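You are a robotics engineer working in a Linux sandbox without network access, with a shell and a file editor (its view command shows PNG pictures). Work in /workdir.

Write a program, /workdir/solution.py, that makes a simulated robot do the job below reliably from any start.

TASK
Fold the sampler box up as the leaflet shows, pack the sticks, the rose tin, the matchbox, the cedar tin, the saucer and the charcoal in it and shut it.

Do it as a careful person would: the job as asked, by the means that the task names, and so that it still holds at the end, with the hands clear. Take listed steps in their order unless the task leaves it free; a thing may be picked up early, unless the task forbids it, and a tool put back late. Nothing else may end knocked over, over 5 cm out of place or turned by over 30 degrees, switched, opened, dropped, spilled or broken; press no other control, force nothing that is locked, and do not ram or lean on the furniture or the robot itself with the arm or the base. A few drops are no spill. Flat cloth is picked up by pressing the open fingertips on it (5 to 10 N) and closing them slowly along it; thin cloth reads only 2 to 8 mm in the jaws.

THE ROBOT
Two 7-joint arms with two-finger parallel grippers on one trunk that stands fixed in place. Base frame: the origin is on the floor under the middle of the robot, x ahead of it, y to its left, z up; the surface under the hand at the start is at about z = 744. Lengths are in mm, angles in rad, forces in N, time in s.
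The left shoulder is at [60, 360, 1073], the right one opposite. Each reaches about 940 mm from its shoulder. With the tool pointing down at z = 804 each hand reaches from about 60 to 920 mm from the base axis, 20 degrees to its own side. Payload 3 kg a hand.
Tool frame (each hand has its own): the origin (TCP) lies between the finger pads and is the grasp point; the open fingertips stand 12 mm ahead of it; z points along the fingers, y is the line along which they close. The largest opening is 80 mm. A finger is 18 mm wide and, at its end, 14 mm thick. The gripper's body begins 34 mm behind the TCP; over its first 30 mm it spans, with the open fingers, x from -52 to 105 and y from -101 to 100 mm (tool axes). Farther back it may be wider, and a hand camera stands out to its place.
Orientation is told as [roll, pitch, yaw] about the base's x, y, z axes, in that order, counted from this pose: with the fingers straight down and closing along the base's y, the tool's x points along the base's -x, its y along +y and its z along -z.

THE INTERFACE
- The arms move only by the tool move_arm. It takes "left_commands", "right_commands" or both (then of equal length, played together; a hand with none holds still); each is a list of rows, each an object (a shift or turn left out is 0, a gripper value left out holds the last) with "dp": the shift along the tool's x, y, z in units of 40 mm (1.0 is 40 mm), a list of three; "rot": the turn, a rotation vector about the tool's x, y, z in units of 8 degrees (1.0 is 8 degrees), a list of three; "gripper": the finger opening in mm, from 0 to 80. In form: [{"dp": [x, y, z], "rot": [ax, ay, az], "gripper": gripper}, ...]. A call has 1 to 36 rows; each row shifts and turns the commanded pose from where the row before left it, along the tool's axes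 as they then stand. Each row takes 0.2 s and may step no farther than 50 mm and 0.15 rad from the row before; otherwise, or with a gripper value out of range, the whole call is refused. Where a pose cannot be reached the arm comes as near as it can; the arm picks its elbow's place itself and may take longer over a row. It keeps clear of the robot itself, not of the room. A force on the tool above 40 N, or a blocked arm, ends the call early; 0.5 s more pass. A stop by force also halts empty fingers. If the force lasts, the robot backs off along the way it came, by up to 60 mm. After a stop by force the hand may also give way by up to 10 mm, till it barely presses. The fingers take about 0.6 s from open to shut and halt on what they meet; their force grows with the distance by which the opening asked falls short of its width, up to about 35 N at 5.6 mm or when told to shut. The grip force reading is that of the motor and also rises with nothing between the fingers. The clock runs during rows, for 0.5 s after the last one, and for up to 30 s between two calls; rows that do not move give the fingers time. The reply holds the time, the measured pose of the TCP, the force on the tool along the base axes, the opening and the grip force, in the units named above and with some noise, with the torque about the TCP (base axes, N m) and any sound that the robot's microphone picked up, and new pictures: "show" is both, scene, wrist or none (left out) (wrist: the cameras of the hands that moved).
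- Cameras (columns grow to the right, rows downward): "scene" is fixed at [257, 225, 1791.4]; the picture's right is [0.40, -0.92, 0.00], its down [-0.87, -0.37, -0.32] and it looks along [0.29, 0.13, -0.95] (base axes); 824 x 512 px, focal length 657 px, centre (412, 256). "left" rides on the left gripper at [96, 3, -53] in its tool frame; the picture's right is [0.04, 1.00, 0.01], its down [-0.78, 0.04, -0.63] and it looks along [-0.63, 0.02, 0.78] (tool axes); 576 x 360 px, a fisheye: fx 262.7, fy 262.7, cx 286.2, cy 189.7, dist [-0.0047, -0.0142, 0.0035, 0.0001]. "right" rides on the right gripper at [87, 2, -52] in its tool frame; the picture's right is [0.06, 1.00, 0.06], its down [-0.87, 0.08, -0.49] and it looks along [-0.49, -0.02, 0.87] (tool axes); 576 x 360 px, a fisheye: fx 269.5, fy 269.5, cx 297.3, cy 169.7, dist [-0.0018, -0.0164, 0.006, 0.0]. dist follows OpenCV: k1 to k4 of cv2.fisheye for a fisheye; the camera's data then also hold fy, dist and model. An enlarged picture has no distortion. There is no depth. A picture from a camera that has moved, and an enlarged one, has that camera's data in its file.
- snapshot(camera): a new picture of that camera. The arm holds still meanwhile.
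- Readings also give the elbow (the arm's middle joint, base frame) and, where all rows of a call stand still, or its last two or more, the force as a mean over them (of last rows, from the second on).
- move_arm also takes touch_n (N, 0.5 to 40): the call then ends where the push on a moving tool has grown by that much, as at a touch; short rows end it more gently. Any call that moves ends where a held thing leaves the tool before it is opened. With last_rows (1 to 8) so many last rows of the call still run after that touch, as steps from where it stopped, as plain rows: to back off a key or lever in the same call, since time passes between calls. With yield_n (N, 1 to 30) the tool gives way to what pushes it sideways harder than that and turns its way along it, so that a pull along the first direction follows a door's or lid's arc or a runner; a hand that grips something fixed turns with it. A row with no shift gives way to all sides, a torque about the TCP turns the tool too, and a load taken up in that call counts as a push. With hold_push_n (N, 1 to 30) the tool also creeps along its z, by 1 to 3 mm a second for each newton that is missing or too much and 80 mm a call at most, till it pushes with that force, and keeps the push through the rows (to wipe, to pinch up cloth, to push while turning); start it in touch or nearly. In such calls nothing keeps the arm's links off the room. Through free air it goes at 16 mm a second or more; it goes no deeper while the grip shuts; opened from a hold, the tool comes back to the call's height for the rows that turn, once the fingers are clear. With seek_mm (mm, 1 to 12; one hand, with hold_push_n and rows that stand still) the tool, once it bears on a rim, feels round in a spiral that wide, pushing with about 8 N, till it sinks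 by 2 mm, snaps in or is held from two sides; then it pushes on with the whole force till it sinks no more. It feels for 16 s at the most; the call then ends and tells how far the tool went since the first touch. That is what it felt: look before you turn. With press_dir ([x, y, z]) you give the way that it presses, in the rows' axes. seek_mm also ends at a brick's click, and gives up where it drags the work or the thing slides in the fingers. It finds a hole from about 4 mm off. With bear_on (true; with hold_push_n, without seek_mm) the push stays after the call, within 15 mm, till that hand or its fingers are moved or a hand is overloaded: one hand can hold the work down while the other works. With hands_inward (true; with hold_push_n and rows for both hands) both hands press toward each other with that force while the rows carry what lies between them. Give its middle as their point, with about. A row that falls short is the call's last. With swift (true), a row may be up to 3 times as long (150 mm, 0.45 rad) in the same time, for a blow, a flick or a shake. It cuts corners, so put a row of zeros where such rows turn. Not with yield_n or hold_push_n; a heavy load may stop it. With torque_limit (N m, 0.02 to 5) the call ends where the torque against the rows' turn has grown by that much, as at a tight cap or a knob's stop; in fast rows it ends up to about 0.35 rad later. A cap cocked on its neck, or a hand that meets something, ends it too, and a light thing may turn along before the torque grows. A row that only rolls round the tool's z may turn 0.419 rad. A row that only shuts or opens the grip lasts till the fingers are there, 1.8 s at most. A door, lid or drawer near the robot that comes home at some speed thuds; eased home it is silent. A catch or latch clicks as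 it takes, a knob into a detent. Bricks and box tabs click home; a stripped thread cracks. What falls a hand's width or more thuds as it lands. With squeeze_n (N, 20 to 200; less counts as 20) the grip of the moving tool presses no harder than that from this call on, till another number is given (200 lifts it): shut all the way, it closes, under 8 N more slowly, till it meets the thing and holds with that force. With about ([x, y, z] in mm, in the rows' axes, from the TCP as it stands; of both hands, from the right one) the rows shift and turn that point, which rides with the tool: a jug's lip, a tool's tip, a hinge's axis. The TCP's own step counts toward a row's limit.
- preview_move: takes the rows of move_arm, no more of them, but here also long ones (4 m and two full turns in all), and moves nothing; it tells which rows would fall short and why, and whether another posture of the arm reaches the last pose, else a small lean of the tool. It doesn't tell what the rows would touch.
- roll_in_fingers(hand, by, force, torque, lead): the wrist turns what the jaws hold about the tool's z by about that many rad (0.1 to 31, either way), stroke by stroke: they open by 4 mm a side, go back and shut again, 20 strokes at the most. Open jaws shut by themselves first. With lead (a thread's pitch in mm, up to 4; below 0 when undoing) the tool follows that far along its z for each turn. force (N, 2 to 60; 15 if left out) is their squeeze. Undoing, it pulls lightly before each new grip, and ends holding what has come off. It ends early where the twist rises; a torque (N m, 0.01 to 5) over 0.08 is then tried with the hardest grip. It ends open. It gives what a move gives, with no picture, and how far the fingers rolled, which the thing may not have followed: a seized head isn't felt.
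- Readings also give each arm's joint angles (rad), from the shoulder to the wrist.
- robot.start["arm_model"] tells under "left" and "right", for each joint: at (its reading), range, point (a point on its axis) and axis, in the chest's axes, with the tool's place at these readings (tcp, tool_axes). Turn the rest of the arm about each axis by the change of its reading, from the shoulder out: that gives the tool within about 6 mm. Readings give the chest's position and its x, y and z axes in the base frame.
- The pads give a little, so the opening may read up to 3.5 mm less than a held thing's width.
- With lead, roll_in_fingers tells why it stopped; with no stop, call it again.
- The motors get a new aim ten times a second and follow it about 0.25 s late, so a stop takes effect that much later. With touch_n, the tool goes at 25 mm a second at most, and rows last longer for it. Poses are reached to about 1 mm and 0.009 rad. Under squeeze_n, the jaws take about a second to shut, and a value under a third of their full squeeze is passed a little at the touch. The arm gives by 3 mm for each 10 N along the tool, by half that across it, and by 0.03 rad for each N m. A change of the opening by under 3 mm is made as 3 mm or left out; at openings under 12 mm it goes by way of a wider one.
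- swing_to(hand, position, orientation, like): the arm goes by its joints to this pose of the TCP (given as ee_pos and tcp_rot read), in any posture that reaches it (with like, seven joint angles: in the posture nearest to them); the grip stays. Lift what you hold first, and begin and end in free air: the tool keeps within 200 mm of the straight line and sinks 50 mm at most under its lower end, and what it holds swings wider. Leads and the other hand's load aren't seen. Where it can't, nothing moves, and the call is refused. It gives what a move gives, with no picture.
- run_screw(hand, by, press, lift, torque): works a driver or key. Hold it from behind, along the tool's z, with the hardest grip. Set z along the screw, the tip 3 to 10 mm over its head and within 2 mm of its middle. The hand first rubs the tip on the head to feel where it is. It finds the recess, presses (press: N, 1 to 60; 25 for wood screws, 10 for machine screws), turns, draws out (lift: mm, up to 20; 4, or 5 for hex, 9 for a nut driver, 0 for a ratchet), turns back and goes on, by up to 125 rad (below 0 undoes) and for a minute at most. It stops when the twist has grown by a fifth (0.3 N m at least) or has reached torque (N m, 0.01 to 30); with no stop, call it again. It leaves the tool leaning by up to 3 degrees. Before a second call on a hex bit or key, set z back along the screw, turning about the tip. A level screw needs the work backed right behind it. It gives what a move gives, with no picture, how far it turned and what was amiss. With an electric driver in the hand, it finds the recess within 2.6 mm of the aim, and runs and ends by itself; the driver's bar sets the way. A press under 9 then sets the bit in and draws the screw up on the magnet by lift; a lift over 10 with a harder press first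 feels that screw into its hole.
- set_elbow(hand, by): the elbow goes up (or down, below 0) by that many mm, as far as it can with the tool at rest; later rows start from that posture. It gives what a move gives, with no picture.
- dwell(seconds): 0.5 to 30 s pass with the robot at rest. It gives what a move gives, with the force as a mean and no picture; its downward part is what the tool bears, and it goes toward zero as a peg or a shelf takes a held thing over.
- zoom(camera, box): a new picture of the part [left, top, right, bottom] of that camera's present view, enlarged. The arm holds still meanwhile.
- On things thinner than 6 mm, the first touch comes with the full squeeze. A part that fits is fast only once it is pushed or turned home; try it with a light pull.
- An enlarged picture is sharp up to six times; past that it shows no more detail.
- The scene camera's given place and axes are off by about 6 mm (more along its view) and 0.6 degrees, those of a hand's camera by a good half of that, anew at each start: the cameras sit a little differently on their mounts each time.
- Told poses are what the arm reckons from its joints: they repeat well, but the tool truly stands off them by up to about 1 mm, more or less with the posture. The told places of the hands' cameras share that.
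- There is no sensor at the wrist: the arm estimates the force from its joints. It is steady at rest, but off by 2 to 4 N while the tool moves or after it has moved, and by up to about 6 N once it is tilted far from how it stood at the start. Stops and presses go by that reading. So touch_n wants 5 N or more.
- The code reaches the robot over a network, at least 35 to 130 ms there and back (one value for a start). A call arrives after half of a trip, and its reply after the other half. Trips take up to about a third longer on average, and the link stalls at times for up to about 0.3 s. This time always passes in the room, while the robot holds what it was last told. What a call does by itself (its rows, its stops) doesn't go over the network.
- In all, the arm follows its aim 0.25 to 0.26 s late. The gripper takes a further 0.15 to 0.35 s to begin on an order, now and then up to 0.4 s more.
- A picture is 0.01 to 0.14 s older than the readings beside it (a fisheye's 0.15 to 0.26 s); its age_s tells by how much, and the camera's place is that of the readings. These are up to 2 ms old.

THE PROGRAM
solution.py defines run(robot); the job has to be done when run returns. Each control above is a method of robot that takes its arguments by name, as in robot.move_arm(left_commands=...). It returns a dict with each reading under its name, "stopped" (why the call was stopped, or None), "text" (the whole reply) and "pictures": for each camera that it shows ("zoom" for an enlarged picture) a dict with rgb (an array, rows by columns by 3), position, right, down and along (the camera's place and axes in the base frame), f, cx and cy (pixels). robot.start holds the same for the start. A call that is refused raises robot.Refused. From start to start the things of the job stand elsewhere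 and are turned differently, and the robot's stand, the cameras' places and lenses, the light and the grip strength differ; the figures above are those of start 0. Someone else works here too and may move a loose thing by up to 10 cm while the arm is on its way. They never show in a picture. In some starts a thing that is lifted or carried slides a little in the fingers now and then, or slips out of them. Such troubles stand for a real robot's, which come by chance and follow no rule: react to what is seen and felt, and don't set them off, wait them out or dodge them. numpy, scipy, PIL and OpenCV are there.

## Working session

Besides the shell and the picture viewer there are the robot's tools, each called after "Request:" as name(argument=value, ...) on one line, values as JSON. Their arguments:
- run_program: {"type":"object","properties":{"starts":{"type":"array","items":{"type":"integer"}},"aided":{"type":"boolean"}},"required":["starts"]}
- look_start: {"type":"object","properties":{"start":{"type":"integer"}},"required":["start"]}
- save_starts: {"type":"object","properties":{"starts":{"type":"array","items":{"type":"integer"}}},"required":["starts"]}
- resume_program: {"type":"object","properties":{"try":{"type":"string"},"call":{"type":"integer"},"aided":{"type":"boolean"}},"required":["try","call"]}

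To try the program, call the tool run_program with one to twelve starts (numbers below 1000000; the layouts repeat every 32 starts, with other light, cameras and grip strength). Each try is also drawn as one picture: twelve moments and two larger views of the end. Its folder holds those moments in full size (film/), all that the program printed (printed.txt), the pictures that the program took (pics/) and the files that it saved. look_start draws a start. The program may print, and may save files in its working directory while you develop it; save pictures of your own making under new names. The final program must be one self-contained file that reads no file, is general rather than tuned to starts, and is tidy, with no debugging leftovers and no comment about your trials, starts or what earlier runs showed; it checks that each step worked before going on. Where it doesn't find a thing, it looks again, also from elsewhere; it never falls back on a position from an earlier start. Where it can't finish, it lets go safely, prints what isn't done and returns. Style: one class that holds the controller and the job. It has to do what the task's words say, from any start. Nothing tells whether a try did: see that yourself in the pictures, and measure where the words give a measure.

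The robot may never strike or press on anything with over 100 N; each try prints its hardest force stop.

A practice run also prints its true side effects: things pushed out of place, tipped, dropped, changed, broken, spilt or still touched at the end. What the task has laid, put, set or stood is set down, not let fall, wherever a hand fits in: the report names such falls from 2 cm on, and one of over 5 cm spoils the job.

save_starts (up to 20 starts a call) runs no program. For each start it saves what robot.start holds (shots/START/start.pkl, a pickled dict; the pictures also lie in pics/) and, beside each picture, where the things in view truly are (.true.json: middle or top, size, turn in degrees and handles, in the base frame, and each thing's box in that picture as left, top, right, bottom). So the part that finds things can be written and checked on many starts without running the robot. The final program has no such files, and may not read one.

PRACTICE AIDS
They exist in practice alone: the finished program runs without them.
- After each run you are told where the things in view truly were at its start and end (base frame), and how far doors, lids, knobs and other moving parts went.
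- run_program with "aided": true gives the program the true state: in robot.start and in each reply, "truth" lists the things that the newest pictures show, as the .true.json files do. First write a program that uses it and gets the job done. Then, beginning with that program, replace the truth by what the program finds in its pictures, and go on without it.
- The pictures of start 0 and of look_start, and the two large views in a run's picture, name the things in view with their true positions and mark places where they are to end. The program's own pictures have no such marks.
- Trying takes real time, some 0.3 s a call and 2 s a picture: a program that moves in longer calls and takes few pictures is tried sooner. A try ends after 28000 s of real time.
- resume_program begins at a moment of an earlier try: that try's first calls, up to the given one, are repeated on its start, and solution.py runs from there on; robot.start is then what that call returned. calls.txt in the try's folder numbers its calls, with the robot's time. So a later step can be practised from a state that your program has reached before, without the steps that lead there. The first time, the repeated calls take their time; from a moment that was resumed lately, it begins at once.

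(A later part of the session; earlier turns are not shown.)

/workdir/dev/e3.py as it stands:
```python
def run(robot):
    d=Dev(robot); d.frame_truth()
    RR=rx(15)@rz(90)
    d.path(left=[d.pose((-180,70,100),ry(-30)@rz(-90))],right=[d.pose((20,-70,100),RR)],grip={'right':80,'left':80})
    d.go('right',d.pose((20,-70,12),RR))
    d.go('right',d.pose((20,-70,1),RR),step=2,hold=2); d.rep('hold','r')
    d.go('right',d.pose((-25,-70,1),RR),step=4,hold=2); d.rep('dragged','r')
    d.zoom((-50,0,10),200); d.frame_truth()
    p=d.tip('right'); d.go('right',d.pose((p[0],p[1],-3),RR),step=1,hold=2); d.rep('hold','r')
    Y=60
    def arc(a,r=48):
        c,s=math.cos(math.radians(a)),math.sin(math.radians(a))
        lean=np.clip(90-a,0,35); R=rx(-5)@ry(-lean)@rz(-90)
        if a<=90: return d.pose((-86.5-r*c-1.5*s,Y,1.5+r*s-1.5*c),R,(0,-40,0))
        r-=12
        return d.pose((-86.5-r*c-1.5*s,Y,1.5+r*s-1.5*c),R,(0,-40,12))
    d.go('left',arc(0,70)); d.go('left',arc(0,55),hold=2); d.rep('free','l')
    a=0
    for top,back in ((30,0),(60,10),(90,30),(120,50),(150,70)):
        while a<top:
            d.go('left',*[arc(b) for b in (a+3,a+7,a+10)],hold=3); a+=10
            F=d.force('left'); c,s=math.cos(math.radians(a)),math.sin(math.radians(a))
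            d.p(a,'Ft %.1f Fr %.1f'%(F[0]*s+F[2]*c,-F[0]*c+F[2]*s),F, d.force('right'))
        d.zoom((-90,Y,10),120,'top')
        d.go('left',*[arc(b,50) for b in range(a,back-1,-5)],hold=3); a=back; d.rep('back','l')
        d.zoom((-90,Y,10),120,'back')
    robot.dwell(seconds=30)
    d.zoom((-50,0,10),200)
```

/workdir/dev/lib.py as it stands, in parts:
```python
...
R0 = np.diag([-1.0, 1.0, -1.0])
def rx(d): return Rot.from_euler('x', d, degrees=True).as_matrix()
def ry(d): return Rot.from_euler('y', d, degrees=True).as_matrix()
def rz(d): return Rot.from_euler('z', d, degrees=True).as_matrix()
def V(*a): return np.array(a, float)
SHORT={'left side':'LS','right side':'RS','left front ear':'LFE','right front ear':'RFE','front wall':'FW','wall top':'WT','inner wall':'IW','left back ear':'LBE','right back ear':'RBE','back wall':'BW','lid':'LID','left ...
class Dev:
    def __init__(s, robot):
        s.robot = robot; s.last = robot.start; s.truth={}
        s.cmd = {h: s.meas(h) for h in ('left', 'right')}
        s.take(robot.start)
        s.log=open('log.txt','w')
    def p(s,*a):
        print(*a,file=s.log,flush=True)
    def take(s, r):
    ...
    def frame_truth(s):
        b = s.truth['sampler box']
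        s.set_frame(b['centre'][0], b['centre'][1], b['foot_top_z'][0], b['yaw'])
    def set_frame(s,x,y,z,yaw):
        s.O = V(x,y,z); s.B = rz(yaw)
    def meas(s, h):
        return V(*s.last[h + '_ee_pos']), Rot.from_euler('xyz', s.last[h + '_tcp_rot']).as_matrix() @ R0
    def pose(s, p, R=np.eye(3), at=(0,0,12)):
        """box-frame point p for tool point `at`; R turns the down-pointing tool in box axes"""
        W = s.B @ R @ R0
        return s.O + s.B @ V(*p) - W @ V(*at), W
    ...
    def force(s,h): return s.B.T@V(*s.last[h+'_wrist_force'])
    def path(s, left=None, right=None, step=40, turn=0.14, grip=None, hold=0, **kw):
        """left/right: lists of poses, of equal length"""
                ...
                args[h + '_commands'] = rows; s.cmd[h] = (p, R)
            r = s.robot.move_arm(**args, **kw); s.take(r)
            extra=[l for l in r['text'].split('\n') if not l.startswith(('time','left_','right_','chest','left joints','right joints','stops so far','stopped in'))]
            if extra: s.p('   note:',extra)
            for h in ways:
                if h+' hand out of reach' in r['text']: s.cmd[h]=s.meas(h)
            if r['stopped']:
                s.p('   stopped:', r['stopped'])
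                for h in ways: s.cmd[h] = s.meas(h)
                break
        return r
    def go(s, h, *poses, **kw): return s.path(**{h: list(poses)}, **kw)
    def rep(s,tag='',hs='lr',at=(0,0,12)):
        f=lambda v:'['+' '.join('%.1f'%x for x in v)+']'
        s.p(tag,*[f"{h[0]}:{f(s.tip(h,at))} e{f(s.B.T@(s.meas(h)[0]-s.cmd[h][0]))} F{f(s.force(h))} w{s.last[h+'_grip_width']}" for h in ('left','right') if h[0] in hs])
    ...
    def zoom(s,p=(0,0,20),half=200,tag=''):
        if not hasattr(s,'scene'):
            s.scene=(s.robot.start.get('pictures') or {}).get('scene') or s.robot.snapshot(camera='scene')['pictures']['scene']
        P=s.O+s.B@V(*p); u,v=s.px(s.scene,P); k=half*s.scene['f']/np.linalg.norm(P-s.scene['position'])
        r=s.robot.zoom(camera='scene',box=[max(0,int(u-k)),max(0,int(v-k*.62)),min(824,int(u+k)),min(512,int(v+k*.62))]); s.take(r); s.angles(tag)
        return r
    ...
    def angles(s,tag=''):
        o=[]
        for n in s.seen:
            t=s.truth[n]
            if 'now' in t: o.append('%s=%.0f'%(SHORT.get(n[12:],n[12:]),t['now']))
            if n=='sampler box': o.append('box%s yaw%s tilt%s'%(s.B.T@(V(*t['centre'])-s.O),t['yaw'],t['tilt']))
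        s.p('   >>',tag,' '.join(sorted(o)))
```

Request:
run_program(starts=[19], aided=true)

```text
start 19: the program ran to its end; ended at 128 s after 61 calls; force stops 3, the hardest at 44 N; side effects: sampler is still touched; picture: runs/011_start19/film.png
truly, at the start (base frame, mm): sampler box middle [532.0, -71.0, 739.0], turned -15.0 degrees; sticks middle [502.0, -563.0, 748.0], turned -30.0 degrees; sampler box inside top [532.0, -69.0, 741.0], turned -15.0 degrees; rose tin middle [621.0, -540.0, 749.0], turned 9.0 degrees; matchbox middle [433.0, -312.0, 746.0], turned 71.0 degrees; cedar tin middle [674.0, -407.0, 749.0], turned 176.0 degrees; saucer middle [564.0, -416.0, 746.0], turned -179.0 degrees; charcoal middle [598.0, -337.0, 748.0], turned -97.0 degrees; sampler box left side middle [424.0, -41.0, 739.0], turned to 0.0 degrees (shut 90.0, open 0.0); sampler box left back ear middle [454.0, 65.0, 739.0], turned to 0.0 degrees (shut 90.0, open 0.0); sampler box back wall middle [561.0, 37.0, 739.0], turned to -0.0 degrees (shut 90.0, open 0.0); sampler box left front ear middle [395.0, -150.0, 739.0], turned to -0.0 degrees (shut 90.0, open 0.0); sampler box front wall middle [502.0, -178.0, 739.0], turned to -0.0 degrees (shut 90.0, open 0.0); sampler box right side middle [639.0, -100.0, 739.0], turned to 0.0 degrees (shut 90.0, open 0.0); sampler box right back ear middle [668.0, 7.0, 739.0], turned to 0.0 degrees (shut 90.0, open 0.0); sampler box wall top middle [495.0, -205.0, 739.0], turned to -0.0 degrees (shut 90.0, open 0.0)
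truly, at the end (base frame, mm): sampler box middle [512.0, -62.0, 739.0], turned -20.0 degrees; sticks middle [502.0, -563.0, 748.0], turned -30.0 degrees; sampler box inside top [513.0, -61.0, 741.0], turned -20.0 degrees; rose tin middle [621.0, -540.0, 749.0], turned 9.0 degrees; matchbox middle [433.0, -312.0, 746.0], turned 71.0 degrees; cedar tin middle [674.0, -407.0, 749.0], turned 176.0 degrees; saucer middle [564.0, -416.0, 746.0], turned -179.0 degrees; charcoal middle [598.0, -337.0, 748.0], turned -97.0 degrees; sampler box front wall middle [475.0, -167.0, 739.0], turned to 0.0 degrees (shut 90.0, open 0.0); sampler box wall top middle [466.0, -194.0, 739.0], turned to -0.0 degrees (shut 90.0, open 0.0); sampler box left back ear middle [445.0, 79.0, 739.0], turned to -0.0 degrees (shut 90.0, open 0.0); sampler box inner wall middle [456.0, -219.0, 739.0], turned to -0.0 degrees (shut 90.0, open 0.0); sampler box left side middle [407.0, -25.0, 739.0], turned to 0.0 degrees (shut 90.0, open 0.0); sampler box back wall middle [549.0, 42.0, 739.0], turned to -0.0 degrees (shut 90.0, open 0.0); sampler box right front ear middle [579.0, -206.0, 739.0], turned to 0.0 degrees (shut 90.0, open 0.0); sampler box left front ear middle [370.0, -131.0, 739.0], turned to 0.0 degrees (shut 90.0, open 0.0)
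truly, parts that move: sampler box left side turns from 90 (shut) to 0 (open) degrees: 0 at the start, 0 to 0 on the way, 0 at the end; sampler box left back ear turns from 90 (shut) to 0 (open) degrees: 0 at the start, 0 to 0 on the way, -0 at the end; sampler box back wall turns from 90 (shut) to 0 (open) degrees: -0 at the start, -0 to -0 on the way, -0 at the end; sampler box left front ear turns from 90 (shut) to 0 (open) degrees: -0 at the start, -0 to -0 on the way, 0 at the end; sampler box front wall turns from 90 (shut) to 0 (open) degrees: -0 at the start, -0 to -0 on the way, 0 at the end; sampler box right side turns from 90 (shut) to 0 (open) degrees: 0 at the start, 0 to 0 on the way, 0 at the end; sampler box right back ear turns from 90 (shut) to 0 (open) degrees: 0 at the start, 0 to 0 on the way, 0 at the end; sampler box wall top turns from 90 (shut) to 0 (open) degrees: -0 at the start, -0 to -0 on the way, -0 at the end
```

```bash
cd /workdir && P=12 W=400 dev/show 4
```

```text
runs/011_start19
hold r:[19.7 -70.5 4.7] e[-0.3 -0.5 3.7] F[-0.9 1.4 11.2] w79.9
dragged r:[-21.9 -70.3 4.5] e[2.9 -0.3 3.5] F[6.5 0.7 6.9] w79.9
   >>  FW=0 IW=-0 LBE=0 LFE=0 LS=0 RFE=0 RS=0 WT=-0 box[-26.2   1.3   1. ] yaw-18.0 tilt0
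hold r:[8.2 -70.4 4.2] e[0.1 0.8 7.2] F[-2.1 1.7 19.7] w79.9
free l:[-110.6 60.4 12.7] e[-8.4 -0.7 -0.2] F[-17.6 2.0 1.2] w79.9
10 Ft -22.4 Fr 26.4 [-29.9   1.3 -17.5] [-1.3  1.8 19. ]
   stopped: stopped in row 4 (left hand): the force on the tool passed its limit at 43 N (the readings are from after the stop); the commanded pose is now the measured one
20 Ft -2.3 Fr 0.5 [-1.2 -0.1 -2. ] [2.2 0.8 3.2]
   stopped: stopped in row 3 (left hand): the force on the tool passed its limit at 44 N (the readings are from after the stop); the commanded pose is now the measured one
30 Ft -2.9 Fr 0.4 [-1.7  0.8 -2.3] [-0.2 -1.5  3.2]
   >> top FW=0 IW=-0 LBE=0 LFE=0 LS=0 RFE=0 RS=0 WT=-0 box[2.9 0.9 1. ] yaw-20.0 tilt0
   stopped: stopped in row 9 (left hand): the force on the tool passed its limit at 44 N (the readings are from after the stop); the commanded pose is now the measured one
back l:[-93.2 61.4 30.6] e[0.0 0.0 0.0] F[-0.2 2.3 -0.4] w78.5
   >> back BW=-0 FW=0 IW=-0 LBE=0 LFE=0 LS=0 RFE=0 WT=-0 box[2.9 0.9 1. ] yaw-20.0 tilt0
10 Ft 22.4 Fr 4.6 [-0.7  4.  22.9] [ 1.1  1.3 -0.1]
20 Ft 4.3 Fr 3.4 [-1.7  2.8  5.2] [1.  1.3 0.3]
30 Ft -2.7 Fr -2.1 [ 0.5 -0.2 -3.4] [1.3 0.9 0.3]
40 Ft -3.2 Fr -2.3 [-0.3 -0.3 -3.9] [1.3 1.1 0.3]
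50 Ft -2.4 Fr -2.2 [-0.4 -0.  -3.2] [1.2 1.  0.4]
60 Ft -1.1 Fr -0.9 [-0.5 -0.3 -1.3] [1.  1.2 0.3]
   >> top BW=-0 FW=0 IW=-0 LBE=0 LFE=0 LS=-0 RFE=0 WT=-0 box[2.9 0.9 1. ] yaw-20.0 tilt0
back l:[-93.9 61.0 30.5] e[2.5 -0.1 8.7] F[2.8 1.4 19.2] w75.2
   >> back BW=-0 FW=0 IW=-0 LBE=0 LFE=0 LS=0 RFE=0 WT=-0 box[2.9 0.9 1. ] yaw-20.0 tilt0
20 Ft 0.4 Fr 0.4 [-0.2  0.7  0.5] [ 0.3  1.8 -0.3]
30 Ft -2.5 Fr -1.4 [-0.   1.  -2.9] [ 0.3  1.5 -0.3]
40 Ft -2.8 Fr -2.4 [ 0.   0.5 -3.7] [ 0.3  1.5 -0.3]
50 Ft -2.9 Fr -2.3 [-0.8 -0.9 -3.6] [ 0.2  1.3 -0.2]
60 Ft -1.1 Fr -1.4 [-0.3 -0.8 -1.8] [ 0.4  1.3 -0.3]
70 Ft -1.4 Fr -2.8 [-0.4 -0.4 -3.1] [0.6 1.6 0.7]
80 Ft -0.3 Fr -2.1 [ 0.1 -0.5 -2.1] [0.7 1.3 1.2]
90 Ft -0.4 Fr -1.2 [-0.4 -1.8 -1.2] [0.3 1.4 1.4]
   >> top BW=-0 FW=0 IW=-0 LBE=0 LFE=0 LS=0 RFE=0 WT=-0 box[3.8 1.2 1. ] yaw-20.0 tilt0
back l:[-90.2 60.8 39.3] e[0.6 -0.3 0.9] F[0.1 1.0 -1.8] w77.0
   >> back BW=-0 FW=0 IW=-0 LBE=0 LFE=0 LS=0 RFE=0 WT=-0 box[3.8 1.2 1. ] yaw-20.0 tilt0
40 Ft -1.6 Fr -0.9 [-0.3  1.  -1.8] [1.  0.3 1.4]
50 Ft -2.2 Fr -1.4 [-0.8  0.4 -2.5] [0.9 0.4 1.4]
60 Ft -0.7 Fr -2.0 [ 0.4  0.6 -2.1] [1.  0.3 1.4]
70 Ft -1.4 Fr -2.5 [-0.4 -0.2 -2.8] [1.2 2.5 0.7]
80 Ft -0.5 Fr -1.1 [-0.2  0.8 -1.2] [ 1.5  2.2 -0.1]
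90 Ft -0.9 Fr -0.8 [-0.9  0.  -0.8] [ 1.7  1.5 -0.6]
100 Ft -0.2 Fr -0.9 [-0.4 -0.4 -0.8] [ 1.3  1.6 -0.5]
110 Ft 0.1 Fr -0.7 [-0.2 -1.  -0.7] [ 2.2  1.1 -0.2]
120 Ft 0.8 Fr -0.9 [ 0.2 -0.7 -1.2] [ 1.7  1.3 -0.3]
   >> top BW=-0 FW=0 IW=-0 LBE=0 LFE=0 LS=0 RFE=0 WT=-0 box[3.5 2.2 1. ] yaw-20.0 tilt0
back l:[-79.2 61.2 53.7] e[0.8 0.0 1.7] F[0.2 0.3 -1.8] w77.0
   >> back BW=-0 FW=0 IW=-0 LBE=0 LFE=0 LS=0 RFE=0 WT=-0 box[3.8 1.2 1. ] yaw-20.0 tilt0
60 Ft -1.8 Fr -1.9 [-0.6  0.2 -2.5] [ 0.7  0.8 -1.2]
70 Ft -1.6 Fr -1.1 [-1.2  0.  -1.6] [0.2 2.5 0.7]
80 Ft 0.2 Fr -1.1 [ 0.4  1.  -1. ] [ 2.2  1.8 -0.6]
90 Ft -1.0 Fr -2.2 [-1.   1.4 -2.2] [ 3.   2.  -0.6]
100 Ft -2.2 Fr -1.9 [-2.5 -0.7 -1.5] [ 3.1  2.  -0.6]
110 Ft -0.7 Fr -2.4 [-1.4 -0.5 -2. ] [2.8 1.7 0.2]
120 Ft -0.0 Fr -2.0 [-1.  -1.4 -1.7] [2.3 1.3 0.3]
130 Ft 0.1 Fr -0.8 [-0.5 -0.5 -0.7] [2.1 1.3 0.2]
140 Ft 1.0 Fr -1.1 [-0.2 -1.  -1.5] [ 1.2  1.8 -0.3]
150 Ft 0.3 Fr -0.8 [-0.5 -1.5 -0.7] [ 1.2  2.  -0.4]
   >> top BW=-0 FW=0 IW=-0 LBE=0 LFE=0 LS=0 RFE=0 WT=-0 box[4.4 2.5 1. ] yaw-20.0 tilt0
back l:[-61.3 60.0 52.7] e[1.9 -0.2 2.3] F[0.8 -0.7 -3.2] w77.0
   >> back BW=-0 FW=0 IW=-0 LBE=0 LFE=0 LS=0 RFE=0 WT=-0 box[4.4 2.5 1. ] yaw-20.0 tilt0
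   >>  BW=-0 FW=0 IW=-0 LBE=-0 LFE=0 LS=0 RFE=0 WT=-0 box[4.4 2.5 1. ] yaw-20.0 tilt0
```

View /workdir/out/a.png

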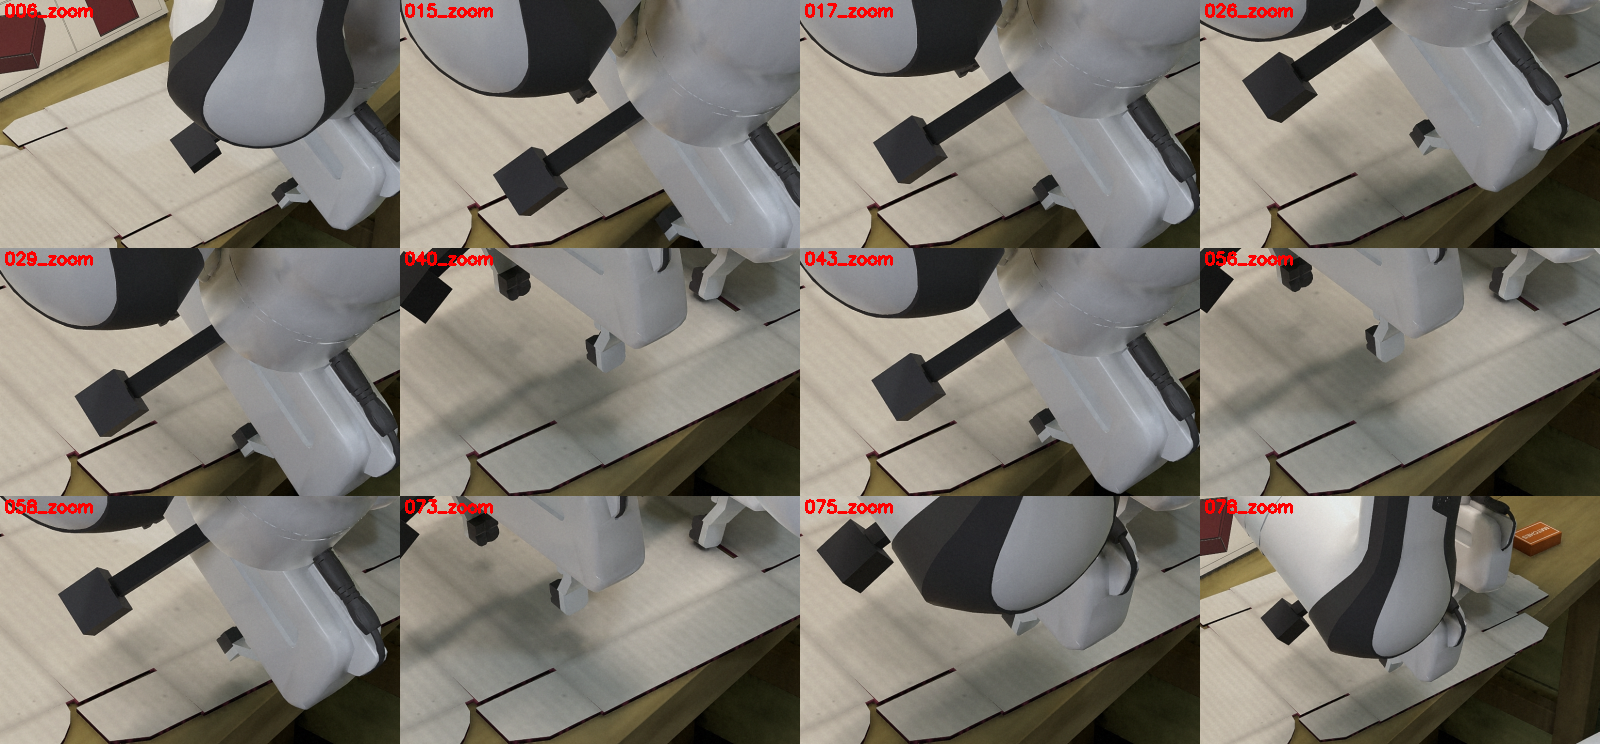

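```bash
cd /workdir && python3 - <<'E'
s=open('dev/lib.py').read()
s=s.replace("""                for h in ways: s.cmd[h] = s.meas(h)
                break""","""                for h in ways: s.cmd[h] = s.meas(h)
                if 'touch_n' not in kw: raise Abort()
                break
            if 'out of reach' in r['text']: raise Abort()""")
s=s.replace("class Dev:","""class Abort(Exception): pass
def run(robot):
    d=Dev(robot)
    try: main(d,robot)
    except Abort:
        d.rep('ABORT'); d.zoom((0,0,30),220)
class Dev:""")
open('dev/lib.py','w').write(s)
s=open('dev/e3.py').read()
a=s.index('def run'); b=s.index('    Y=60')
s='''def main(d,robot):
    d.frame_truth()
    RR=rx(15)@rz(90)
    d.go('left',d.pose((155,60,100)),d.pose((155,60,15)),grip=80)
    d.go('left',d.pose((155,60,1)),d.pose((92,60,1)),step=5); d.rep('pushed','l')
    d.go('left',d.pose((97,60,40)),d.pose((-200,90,100),ry(-30)@rz(-90)))
    d.zoom((-50,0,10),200); d.frame_truth()
    d.go('right',d.pose((0,-70,100),RR),d.pose((0,-70,12),RR))
    d.go('right',d.pose((0,-70,-3),RR),step=2,hold=2); d.rep('hold','r')
'''+s[b:]
s=s.replace(",F, d.force('right'))",")")
open('dev/e3.py','w').write(s)
E
dev/mk dev/e3.py
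```

```text
(no output)
```

Request:
run_program(starts=[19], aided=true)

```text
start 19: the program ran to its end; ended at 54 s after 32 calls; force stops 0; side effects: sampler is still touched; sampler left side is still touched; picture: runs/012_start19/film.png
truly, at the start (base frame, mm): sampler box middle [532.0, -71.0, 739.0], turned -15.0 degrees; sticks middle [502.0, -563.0, 748.0], turned -30.0 degrees; sampler box inside top [532.0, -69.0, 741.0], turned -15.0 degrees; rose tin middle [621.0, -540.0, 749.0], turned 9.0 degrees; matchbox middle [433.0, -312.0, 746.0], turned 71.0 degrees; cedar tin middle [674.0, -407.0, 749.0], turned 176.0 degrees; saucer middle [564.0, -416.0, 746.0], turned -179.0 degrees; charcoal middle [598.0, -337.0, 748.0], turned -97.0 degrees; sampler box left side middle [424.0, -41.0, 739.0], turned to 0.0 degrees (shut 90.0, open 0.0); sampler box left back ear middle [454.0, 65.0, 739.0], turned to 0.0 degrees (shut 90.0, open 0.0); sampler box back wall middle [561.0, 37.0, 739.0], turned to -0.0 degrees (shut 90.0, open 0.0); sampler box left front ear middle [395.0, -150.0, 739.0], turned to -0.0 degrees (shut 90.0, open 0.0); sampler box front wall middle [502.0, -178.0, 739.0], turned to -0.0 degrees (shut 90.0, open 0.0); sampler box right side middle [639.0, -100.0, 739.0], turned to 0.0 degrees (shut 90.0, open 0.0); sampler box right back ear middle [668.0, 7.0, 739.0], turned to 0.0 degrees (shut 90.0, open 0.0); sampler box wall top middle [495.0, -205.0, 739.0], turned to -0.0 degrees (shut 90.0, open 0.0)
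truly, at the end (base frame, mm): sampler box middle [490.0, -58.0, 739.0], turned -20.0 degrees; sticks middle [502.0, -563.0, 748.0], turned -30.0 degrees; sampler box inside top [491.0, -56.0, 741.0], turned -20.0 degrees; rose tin middle [621.0, -540.0, 749.0], turned 9.0 degrees; matchbox middle [433.0, -312.0, 746.0], turned 71.0 degrees; cedar tin middle [674.0, -407.0, 749.0], turned 176.0 degrees; saucer middle [564.0, -416.0, 746.0], turned -179.0 degrees; charcoal middle [598.0, -337.0, 748.0], turned -97.0 degrees; sampler box front wall middle [453.0, -162.0, 740.0], turned to 1.0 degrees (shut 90.0, open 0.0); sampler box wall top middle [443.0, -189.0, 740.0], turned to -0.0 degrees (shut 90.0, open 0.0); sampler box left side middle [400.0, -25.0, 762.0], turned to 68.4 degrees (shut 90.0, open 0.0); sampler box left back ear middle [438.0, 79.0, 762.0], turned to 0.0 degrees (shut 90.0, open 0.0); sampler box inner wall middle [434.0, -214.0, 741.0], turned to -0.0 degrees (shut 90.0, open 0.0); sampler box left front ear middle [362.0, -131.0, 762.0], turned to -0.0 degrees (shut 90.0, open 0.0); sampler box back wall middle [528.0, 47.0, 739.0], turned to 0.0 degrees (shut 90.0, open 0.0); sampler box right front ear middle [557.0, -201.0, 740.0], turned to 1.3 degrees (shut 90.0, open 0.0)
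truly, parts that move: sampler box left side turns from 90 (shut) to 0 (open) degrees: 0 at the start, 0 to 68.4 on the way, 68.4 at the end; sampler box left back ear turns from 90 (shut) to 0 (open) degrees: 0 at the start, 0 to 0 on the way, 0 at the end; sampler box back wall turns from 90 (shut) to 0 (open) degrees: -0 at the start, -2 to -0 on the way, 0 at the end; sampler box left front ear turns from 90 (shut) to 0 (open) degrees: -0 at the start, -0 to -0 on the way, -0 at the end; sampler box front wall turns from 90 (shut) to 0 (open) degrees: -0 at the start, -0 to 6.7 on the way, 1 at the end; sampler box right side turns from 90 (shut) to 0 (open) degrees: 0 at the start, 0 to 0 on the way, 0 at the end; sampler box right back ear turns from 90 (shut) to 0 (open) degrees: 0 at the start, 0 to 0 on the way, 0 at the end; sampler box wall top turns from 90 (shut) to 0 (open) degrees: -0 at the start, -0 to -0 on the way, -0 at the end
```

```bash
cd /workdir && P=12 W=400 dev/show 4
```

```text
runs/012_start19
pushed l:[92.2 59.9 1.4] e[0.2 -0.1 0.4] F[0.8 0.3 0.0] w79.9
   >>  BW=-0 FW=-0 LBE=0 LFE=0 LID=0 LS=-0 LW=0 RBE=0 box[-52.9   0.3   1. ] yaw-16.0 tilt0
hold r:[0.3 -70.0 4.3] e[0.3 -0.1 7.3] F[-1.1 2.0 17.6] w79.9
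free l:[-101.9 60.8 13.4] e[-0.1 -0.3 0.3] F[-2.1 1.1 -1.0] w79.9
10 Ft -4.6 Fr 2.5
20 Ft -6.1 Fr 2.2
30 Ft -7.3 Fr 3.1
   >> top BW=-2 FW=5 IW=-0 LBE=0 LFE=0 LS=11 RFE=5 WT=0 box[ 3.2 -0.1  9. ] yaw-17.0 tilt5
back l:[-96.7 61.0 14.2] e[0.2 -0.1 1.1] F[1.2 -1.0 -2.3] w79.9
   >> back BW=-0 FW=1 IW=-0 LBE=0 LFE=0 LS=1 RFE=1 WT=0 box[2.9 0.8 1. ] yaw-17.0 tilt0
10 Ft -5.6 Fr 1.4
20 Ft -7.1 Fr 2.7
30 Ft -8.1 Fr 4.6
40 Ft -10.7 Fr 4.5
50 Ft -9.9 Fr 2.1
60 Ft -5.0 Fr 0.2
   >> top BW=-2 FW=3 IW=-0 LBE=0 LFE=0 LS=43 RFE=3 WT=-0 box[9.2 0.6 5. ] yaw-19.0 tilt3
back l:[-95.9 60.9 23.0] e[0.4 -0.1 1.2] F[1.3 0.1 -1.8] w79.9
   >> back BW=-0 FW=1 IW=-0 LBE=0 LFE=0 LS=19 RFE=1 WT=-0 box[8.  1.2 1. ] yaw-19.0 tilt0
20 Ft -3.6 Fr -0.7
30 Ft -4.3 Fr 0.0
40 Ft -6.2 Fr 0.7
50 Ft -6.8 Fr 0.3
60 Ft -5.1 Fr 0.2
70 Ft -5.7 Fr -0.4
80 Ft -5.1 Fr 2.2
   note: ['left hand out of reach, approached as far as the arm can: row 2 (row 2: joint 5, 6 at its end (1 is at the shoulder); short by 3.0 mm and 0.035 rad)']
ABORT l:[-53.2 58.7 42.3] e[0.0 0.0 0.0] F[-5.2 -0.3 0.8] w79.9 r:[3.6 -69.7 4.2] e[3.4 0.2 7.2] F[6.5 0.8 15.6] w79.9
   >>  BW=0 FW=1 IW=-0 LBE=0 LFE=-0 LS=68 RFE=1 WT=-0 box[8.9 1.5 1. ] yaw-20.0 tilt0
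```

```bash
cd /workdir
python3 - <<'E'
s=open('dev/lib.py').read()
s=s.replace("""    def set_frame(""","""    def frame_fit(s):
        M={'':(0,0),' left side':(-86.5,0),' right side':(86.5,0),' front wall':(0,-86.5),' back wall':(0,86.5)}
        flat=lambda n: abs(s.truth.get('sampler box '+n,{}).get('now',0))<4
        if flat('back wall'):
            M[' lid']=(0,135.5)
            if flat('lid'): M.update({' lid flap':(0,299.3),' left lid wing':(-82.2,217.4),' right lid wing':(82.2,217.4)})
        if flat('front wall'): M.update({' wall top':(0,-135.6),' inner wall':(0,-142.5)})
        for n,g in (('left',-1),('right',1)):
            if 'sampler box %s side'%n in s.seen:
                x=g*(86.5+25.2*math.cos(math.radians(s.truth['sampler box %s side'%n]['now'])))
                M.update({' %s front ear'%n:(x,-83.2),' %s back ear'%n:(x,83.2)})
        A=[];Bq=[]
        for n,p in M.items():
            if 'sampler box'+n in s.seen:
                t=s.truth['sampler box'+n]; A.append(p); Bq.append(t.get('pivot',t['centre'])[:2])
        if len(A)<3: s.p('   few points',len(A)); return
        A=np.array(A,float);Bq=np.array(Bq); a=A-A.mean(0); b=Bq-Bq.mean(0)
        yaw=math.degrees(math.atan2((a[:,0]*b[:,1]-a[:,1]*b[:,0]).sum(),(a*b).sum()))
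        o=Bq.mean(0)-rz(yaw)[:2,:2]@A.mean(0); s.set_frame(o[0],o[1],s.O[2],yaw)
    def set_frame(""")
s=s.replace("'right lid wing':'RW'","'right lid wing':'RW','lid flap':'FLAP'")
s=s.replace("if 'now' in t: o.append","if 'now' in t and abs(t['now'])>=0.5: o.append")
open('dev/lib.py','w').write(s)
E
cat > dev/e4.py <<'E'
def crease(d,hinge,out,L,w0,press,t0,bias,top,yaw=-90,pause=False):
    """hinge: point on hinge (x,y); out: direction angle of flap in box frame"""
    F=rz(out)
    Rb=rz(yaw-out)
    sg=np.sign((Rb@R0@V(0,1,0))[0])
    def pose(x,z,tilt,w):  # inner heel at x (from hinge), z
        return d.pose(V(*hinge,0)+F@V(x,0,z),F@ry(tilt)@Rb,(0,-sg*(w/2+14),12))
    heel=L+3-w0-14
    d.go('left',pose(heel,60,t0,w0),grip=w0,squeeze_n=20)
    d.go('left',pose(heel,7,t0,w0))
    d.go('left',pose(heel,3-press,t0,w0),step=1.2,hold=2); d.rep('press','l'); d.p('   tq',d.B.T@V(*d.last['left_ft_torque'])*10)
    w=w0-3
    d.go('left',pose(heel-bias,3-press,t0,w),step=2,grip=0,hold=3); d.rep('pinch','l'); d.p('   tq',d.B.T@V(*d.last['left_ft_torque'])*10,d.last['left_finger_force'])
    w=d.last['left_grip_width']; heel=L-w-14-1
    def at(phi):
        ex=L*math.cos(math.radians(phi))-heel; ez=L*math.sin(math.radians(phi))
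        return pose(heel-bias,3-press,t0-math.degrees(math.atan2(ez,ex)),math.hypot(ex,ez)-15)
    for a0,a1 in ((0,20),(20,40),(40,top)) if pause else ((0,top),):
        d.go('left',*[at(a) for a in range(a0+4,a1+1,4)]); d.rep(a1,'l'); d.p('   tq',d.B.T@V(*d.last['left_ft_torque'])*10,d.last['left_finger_force'])
    d.zoom(V(*hinge,10),110)
    p,R=d.cmd['left']
    d.go('left',(p+V(0,0,press),R),step=5); d.go('left',d.cmd['left'],grip=80,hold=3)
    d.go('left',(p+V(0,0,70),R),pose(heel,80,0,80))
    d.zoom((0,60,0),220); d.frame_fit()
def main(d,robot):
    d.frame_truth(); d.frame_fit()
    d.go('right',d.pose((-50,-300,200),rz(90)))
    for a in (dict(hinge=(86.5,0),out=0,L=49,w0=78,press=10,t0=0.5,bias=2,top=60,pause=True),
              dict(hinge=(-86.5,0),out=180,L=49,w0=78,press=10,t0=0.5,bias=2,top=60),
              dict(hinge=(0,299.3),out=90,L=40.5,w0=78,press=10,t0=0.5,bias=2,top=60,yaw=0)):
        try: crease(d,**a)
        except Abort:
            d.rep('abort','l'); d.zoom(V(*a['hinge'],10),110); p,R=d.cmd['left']; d.go('left',(p+V(0,0,80),R),grip=80); d.zoom((0,60,0),220); d.frame_fit()
E
dev/mk dev/e4.py
```

```text
(no output)
```

Request:
run_program(starts=[19], aided=true)

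```text
start 19: the program ran to its end; ended at 46 s after 28 calls; force stops 2, the hardest at 54 N; side effects: none; picture: runs/013_start19/film.png
truly, at the start (base frame, mm): sampler box middle [532.0, -71.0, 739.0], turned -15.0 degrees; sticks middle [502.0, -563.0, 748.0], turned -30.0 degrees; sampler box inside top [532.0, -69.0, 741.0], turned -15.0 degrees; rose tin middle [621.0, -540.0, 749.0], turned 9.0 degrees; matchbox middle [433.0, -312.0, 746.0], turned 71.0 degrees; cedar tin middle [674.0, -407.0, 749.0], turned 176.0 degrees; saucer middle [564.0, -416.0, 746.0], turned -179.0 degrees; charcoal middle [598.0, -337.0, 748.0], turned -97.0 degrees; sampler box left side middle [424.0, -41.0, 739.0], turned to 0.0 degrees (shut 90.0, open 0.0); sampler box left back ear middle [454.0, 65.0, 739.0], turned to 0.0 degrees (shut 90.0, open 0.0); sampler box back wall middle [561.0, 37.0, 739.0], turned to -0.0 degrees (shut 90.0, open 0.0); sampler box left front ear middle [395.0, -150.0, 739.0], turned to -0.0 degrees (shut 90.0, open 0.0); sampler box front wall middle [502.0, -178.0, 739.0], turned to -0.0 degrees (shut 90.0, open 0.0); sampler box right side middle [639.0, -100.0, 739.0], turned to 0.0 degrees (shut 90.0, open 0.0); sampler box right back ear middle [668.0, 7.0, 739.0], turned to 0.0 degrees (shut 90.0, open 0.0); sampler box wall top middle [495.0, -205.0, 739.0], turned to -0.0 degrees (shut 90.0, open 0.0)
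truly, at the end (base frame, mm): sampler box middle [546.0, -84.0, 739.0], turned -15.0 degrees; sticks middle [502.0, -563.0, 748.0], turned -30.0 degrees; sampler box inside top [546.0, -82.0, 741.0], turned -15.0 degrees; rose tin middle [621.0, -540.0, 749.0], turned 9.0 degrees; matchbox middle [433.0, -312.0, 746.0], turned 71.0 degrees; cedar tin middle [674.0, -407.0, 749.0], turned 176.0 degrees; saucer middle [564.0, -416.0, 746.0], turned -179.0 degrees; charcoal middle [598.0, -337.0, 748.0], turned -97.0 degrees; sampler box lid flap middle [626.0, 224.0, 742.0], turned to 7.5 degrees (shut 90.0, open 0.0); sampler box lid middle [600.0, 126.0, 739.0], turned to 0.0 degrees (shut 90.0, open 0.0); sampler box left lid wing middle [503.0, 155.0, 739.0], turned to 0.1 degrees (shut 90.0, open 0.0); sampler box right lid wing middle [699.0, 104.0, 739.0], turned to 0.1 degrees (shut 90.0, open 0.0); sampler box back wall middle [574.0, 24.0, 739.0], turned to -0.0 degrees (shut 90.0, open 0.0); pink leaf bowl middle [682.0, 425.0, 753.0], turned -130.0 degrees; yellow leaf bowl middle [597.0, 432.0, 753.0], turned -80.0 degrees; sampler box left back ear middle [466.0, 51.0, 739.0], turned to 0.0 degrees (shut 90.0, open 0.0)
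truly, parts that move: sampler box left side turns from 90 (shut) to 0 (open) degrees: 0 at the start, 0 to 0.3 on the way, 0.3 at the end; sampler box left back ear turns from 90 (shut) to 0 (open) degrees: 0 at the start, 0 to 0 on the way, 0 at the end; sampler box back wall turns from 90 (shut) to 0 (open) degrees: -0 at the start, -0 to 0.1 on the way, -0 at the end; sampler box left front ear turns from 90 (shut) to 0 (open) degrees: -0 at the start, -0 to 0.1 on the way, 0.1 at the end; sampler box front wall turns from 90 (shut) to 0 (open) degrees: -0 at the start, -0 to 0.1 on the way, 0.1 at the end; sampler box right side turns from 90 (shut) to 0 (open) degrees: 0 at the start, 0 to 1.4 on the way, 1.2 at the end; sampler box right back ear turns from 90 (shut) to 0 (open) degrees: 0 at the start, 0 to 0 on the way, 0 at the end; sampler box wall top turns from 90 (shut) to 0 (open) degrees: -0 at the start, -0 to -0 on the way, -0 at the end
```

```bash
cd /workdir && P=12 W=450 dev/show 3
```

```text
runs/013_start19
press l:[100.1 -0.3 2.2] e[0.6 -0.3 9.7] F[-6.5 2.6 18.1] w79.9
   tq [-1.2  2.5 -1.1]
pinch l:[99.9 -0.4 2.6] e[3.9 -0.3 10.0] F[4.6 -0.9 10.2] w61.6
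   tq [-0.6  2.8 -0.8] 6.5
20 l:[100.0 -1.6 8.2] e[-0.0 -1.5 5.7] F[-3.7 1.4 8.5] w30.2
   tq [-3.2  3.8  0.5] 1.1
40 l:[94.9 -0.9 11.6] e[-0.7 -0.9 0.3] F[0.9 -0.6 -0.7] w0.0
   tq [-4.2  1.3  1.9] 27.4
   stopped: stopped in row 5 (left hand): the force on the tool passed its limit at 54 N (the readings are from after the stop); the commanded pose is now the measured one
abort l:[90.3 1.4 17.8] e[0.0 0.0 0.0] F[-0.8 0.5 -1.4] w10.1
   >>  RS=1 box[ 6.7 -0.5  1. ] yaw-15.0 tilt0
   >>  RS=1 box[ 6.7 -0.5  1. ] yaw-15.0 tilt0
press l:[-98.3 -1.0 1.5] e[0.9 -1.0 9.0] F[-7.6 4.5 23.4] w79.6
   tq [-1.1 -4.1  0.3]
   stopped: stopped in row 5 (left hand): the force on the tool passed its limit at 49 N (the readings are from after the stop); the commanded pose is now the measured one
abort l:[-94.8 -1.2 1.7] e[0.0 0.0 0.0] F[2.6 -0.1 -0.3] w72.7
   >>  RS=1 box[ 9.  -0.1  1. ] yaw-14.0 tilt0
   >>  RS=1 box[ 9.  -0.1  1. ] yaw-14.0 tilt0
press l:[0.6 303.6 1.6] e[0.6 0.0 9.1] F[-7.6 -0.3 19.6] w79.9
   tq [-8.3 -0.6 -2.8]
pinch l:[1.8 302.9 1.8] e[1.7 2.8 9.2] F[-5.9 5.6 20.5] w73.1
   tq [-10.1  -2.4  -2.1] 20.5
60 l:[0.1 289.6 13.4] e[0.0 0.0 0.2] F[1.7 0.3 0.6] w18.0
   tq [-0.4 -1.9  2.1] 0.1
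   >>  FLAP=8 box[-0.9 -1.5  1. ] yaw-15.0 tilt0
   >>  FLAP=8 box[ 1.2 -9.3  1. ] yaw-15.0 tilt0
```

```bash
cd /workdir && python3 - <<'E'
s=open('dev/lib.py').read()
s=s.replace("""    def go(s, h,""","""    def preview(s, **ways):
        args={}
        for h,w in ways.items():
            rows=[]; p,R=s.cmd[h]
            for q,Q in w:
                rows.append({'dp': (R.T @ (q - p) / 40).tolist(), 'rot': (Rot.from_matrix(R.T @ Q).as_rotvec() / math.radians(8)).tolist()}); p,R=q,Q
            args[h+'_commands']=rows
        return s.robot.preview_move(**args)
    def joints(s,h): s.p('   q',h[0],s.last[h+'_joint angles'])
    def go(s, h,""")
open('dev/lib.py','w').write(s)
E
cat > dev/e5.py <<'E'
def stroke(d,sg,Y,lean,over,top):
    RL=rx(-lean)@ry(2.5*sg)@rz(-90); at=(9,40*sg,12)
    def arc(a,r,dz=-1.2): return d.pose((sg*(86.5+r*math.cos(math.radians(a))),Y,1.5+dz+r*math.sin(math.radians(a))),RL,at)
    d.go('left',d.pose((sg*143,Y,70),RL,at),d.pose((sg*143,Y,6),RL,at))
    d.go('left',d.pose((sg*142,Y,0.3),RL,at),arc(0,49-over),step=2,hold=2); d.rep('over',at=at)
    for a0,a1 in ((0,12),(12,30),(30,top)):
        d.go('left',*[arc(a,49-over,-1.2+min(a/2,3)) for a in range(a0+3,a1+1,3)],hold=2); d.rep(a1,'l',at=at)
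        d.zoom((sg*100,Y,10),130)
    d.go('left',d.pose((sg*140,Y,50),RL,at),d.pose((sg*140,Y,70),RL,at),step=10)
    d.zoom((0,0,10),200,'released'); d.frame_fit()
def main(d,robot):
    d.frame_truth(); d.frame_fit()
    RR=rx(20)@rz(90)
    d.path(left=[d.pose((-100,150,70),rx(-15)@rz(-90))],right=[d.pose((0,-30,100),RR)],grip=80)
    d.go('right',d.pose((0,-30,12),RR))
    d.go('right',d.pose((0,-30,-5),RR),step=1.5,hold=2); d.rep('hold','r')
    for lean in (0,10,15,20):
        for X in (-100,0,100):
            R=rx(-lean)@rz(-90)
            r=d.preview(left=[d.pose((X,150,15),R),d.pose((X,-30,15),R)])
            d.p(lean,X,r['text'][:200].replace('\n',' | '))
    d.p(r.keys())
    stroke(d,-1,35,15,9,60)
    stroke(d,1,35,15,9,60)
E
dev/mk dev/e5.py
```

```text
(no output)
```

Request:
run_program(starts=[19], aided=true)

```text
start 19: the program ran to its end; ended at 12 s after 17 calls; force stops 0; side effects: sampler is still touched; picture: runs/014_start19/film.png
truly, at the start (base frame, mm): sampler box middle [532.0, -71.0, 739.0], turned -15.0 degrees; sticks middle [502.0, -563.0, 748.0], turned -30.0 degrees; sampler box inside top [532.0, -69.0, 741.0], turned -15.0 degrees; rose tin middle [621.0, -540.0, 749.0], turned 9.0 degrees; matchbox middle [433.0, -312.0, 746.0], turned 71.0 degrees; cedar tin middle [674.0, -407.0, 749.0], turned 176.0 degrees; saucer middle [564.0, -416.0, 746.0], turned -179.0 degrees; charcoal middle [598.0, -337.0, 748.0], turned -97.0 degrees; sampler box left side middle [424.0, -41.0, 739.0], turned to 0.0 degrees (shut 90.0, open 0.0); sampler box left back ear middle [454.0, 65.0, 739.0], turned to 0.0 degrees (shut 90.0, open 0.0); sampler box back wall middle [561.0, 37.0, 739.0], turned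 to -0.0 degrees (shut 90.0, open 0.0); sampler box left front ear middle [395.0, -150.0, 739.0], turned to -0.0 degrees (shut 90.0, open 0.0); sampler box front wall middle [502.0, -178.0, 739.0], turned to -0.0 degrees (shut 90.0, open 0.0); sampler box right side middle [639.0, -100.0, 739.0], turned to 0.0 degrees (shut 90.0, open 0.0); sampler box right back ear middle [668.0, 7.0, 739.0], turned to 0.0 degrees (shut 90.0, open 0.0); sampler box wall top middle [495.0, -205.0, 739.0], turned to -0.0 degrees (shut 90.0, open 0.0)
truly, at the end (base frame, mm): sampler box middle [532.0, -71.0, 739.0], turned -15.0 degrees; sticks middle [502.0, -563.0, 748.0], turned -30.0 degrees; sampler box inside top [532.0, -69.0, 741.0], turned -15.0 degrees; rose tin middle [621.0, -540.0, 749.0], turned 9.0 degrees; matchbox middle [433.0, -312.0, 746.0], turned 71.0 degrees; cedar tin middle [674.0, -407.0, 749.0], turned 176.0 degrees; saucer middle [564.0, -416.0, 746.0], turned -179.0 degrees; charcoal middle [598.0, -337.0, 748.0], turned -97.0 degrees; sampler box front wall middle [502.0, -178.0, 739.0], turned to 0.0 degrees (shut 90.0, open 0.0); sampler box left side middle [424.0, -41.0, 739.0], turned to 0.0 degrees (shut 90.0, open 0.0); sampler box wall top middle [495.0, -205.0, 739.0], turned to -0.0 degrees (shut 90.0, open 0.0); sampler box left back ear middle [454.0, 65.0, 739.0], turned to 0.0 degrees (shut 90.0, open 0.0); sampler box right side middle [639.0, -100.0, 739.0], turned to 0.0 degrees (shut 90.0, open 0.0); sampler box inner wall middle [488.0, -231.0, 739.0], turned to -0.0 degrees (shut 90.0, open 0.0); sampler box left front ear middle [395.0, -150.0, 739.0], turned to 0.0 degrees (shut 90.0, open 0.0); sampler box right front ear middle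 [609.0, -209.0, 739.0], turned to 0.0 degrees (shut 90.0, open 0.0)
truly, parts that move: sampler box left side turns from 90 (shut) to 0 (open) degrees: 0 at the start, 0 to 0 on the way, 0 at the end; sampler box left back ear turns from 90 (shut) to 0 (open) degrees: 0 at the start, 0 to 0 on the way, 0 at the end; sampler box back wall turns from 90 (shut) to 0 (open) degrees: -0 at the start, -0 to -0 on the way, 0 at the end; sampler box left front ear turns from 90 (shut) to 0 (open) degrees: -0 at the start, -0 to -0 on the way, 0 at the end; sampler box front wall turns from 90 (shut) to 0 (open) degrees: -0 at the start, -0 to -0 on the way, 0 at the end; sampler box right side turns from 90 (shut) to 0 (open) degrees: 0 at the start, 0 to 0 on the way, 0 at the end; sampler box right back ear turns from 90 (shut) to 0 (open) degrees: 0 at the start, 0 to 0 on the way, 0 at the end; sampler box wall top turns from 90 (shut) to 0 (open) degrees: -0 at the start, -0 to -0 on the way, -0 at the end
```

```bash
cd /workdir && P=12 W=400 dev/show 4
```

```text
runs/014_start19
hold r:[-0.7 -30.4 5.4] e[-0.7 -0.4 10.4] F[-4.8 -2.5 25.5] w79.9
0 -100 left hand would fall short: row 2 (row 2: the arm would meet the other arm; short by 104.0 mm and 0.0 rad; no clear posture reaches the last pose from here; it does with the tool turned by [-0.506, 0.
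0 0 left hand would fall short: row 2 (row 2: the arm would meet the other arm; short by 67.0 mm and 0.0 rad; no clear posture reaches the last pose from here; it does with the tool turned by [-0.506, 0.1
0 100 left hand would fall short: row 2 (row 2: the arm would meet the other arm; short by 79.0 mm and 0.0 rad; no clear posture reaches the last pose from here; it does with the tool turned by [-0.454, -0.
10 -100 left hand would fall short: row 2 (row 2: the arm would meet the other arm; short by 69.0 mm and 0.0 rad; no clear posture reaches the last pose from here; it does with the tool turned by [-0.454, -0.
10 0 left hand would fall short: row 2 (row 2: the arm would meet the other arm; short by 34.0 mm and 0.0 rad; no clear posture reaches the last pose from here; it does with the tool turned by [-0.454, -0.
10 100 left hand would fall short: row 2 (row 2: the arm would meet the other arm; short by 45.0 mm and 0.0 rad; no clear posture reaches the last pose from here; it does with the tool turned by [-0.454, -0.
15 -100 left hand would fall short: row 2 (row 2: the arm would meet the other arm; short by 51.0 mm and 0.0 rad; no clear posture reaches the last pose from here; it does with the tool turned by [-0.244, 0.0
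15 0 left hand would fall short: row 2 (row 2: the arm would meet the other arm; short by 22.0 mm and 0.0 rad; no clear posture reaches the last pose from here; it does with the tool turned by [-0.227, -0.
15 100 left hand would fall short: row 2 (row 2: the arm would meet the other arm; short by 22.0 mm and 0.0 rad; no clear posture reaches the last pose from here; it does with the tool turned by [-0.244, 0.0
20 -100 left hand would fall short: row 2 (row 2: the arm would meet the other arm; short by 32.0 mm and 0.0 rad; no clear posture reaches the last pose from here; it does with the tool turned by [-0.227, -0.
20 0 every row is in reach
20 100 left hand would fall short: row 2 (row 2: the arm would meet the other arm; short by 11.0 mm and 0.0 rad; no clear posture reaches the last pose from here; it does with the tool turned by [-0.244, 0.0
dict_keys(['stopped', 'text', 'left hand would fall short', 'truth', 'pictures'])
   note: ['left hand out of reach, approached as far as the arm can: row 4 (row 4: the arm would meet the other arm; short by 9.0 mm and 0.0 rad)']
ABORT l:[-103.4 35.7 74.5] e[0.0 0.0 0.0] F[0.3 0.1 -1.7] w79.9 r:[-0.6 -30.4 5.4] e[-0.6 -0.4 10.4] F[-4.8 -1.6 25.3] w79.9
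   >>  box[ 0.4 -0.1  1. ] yaw-15.0 tilt0
```

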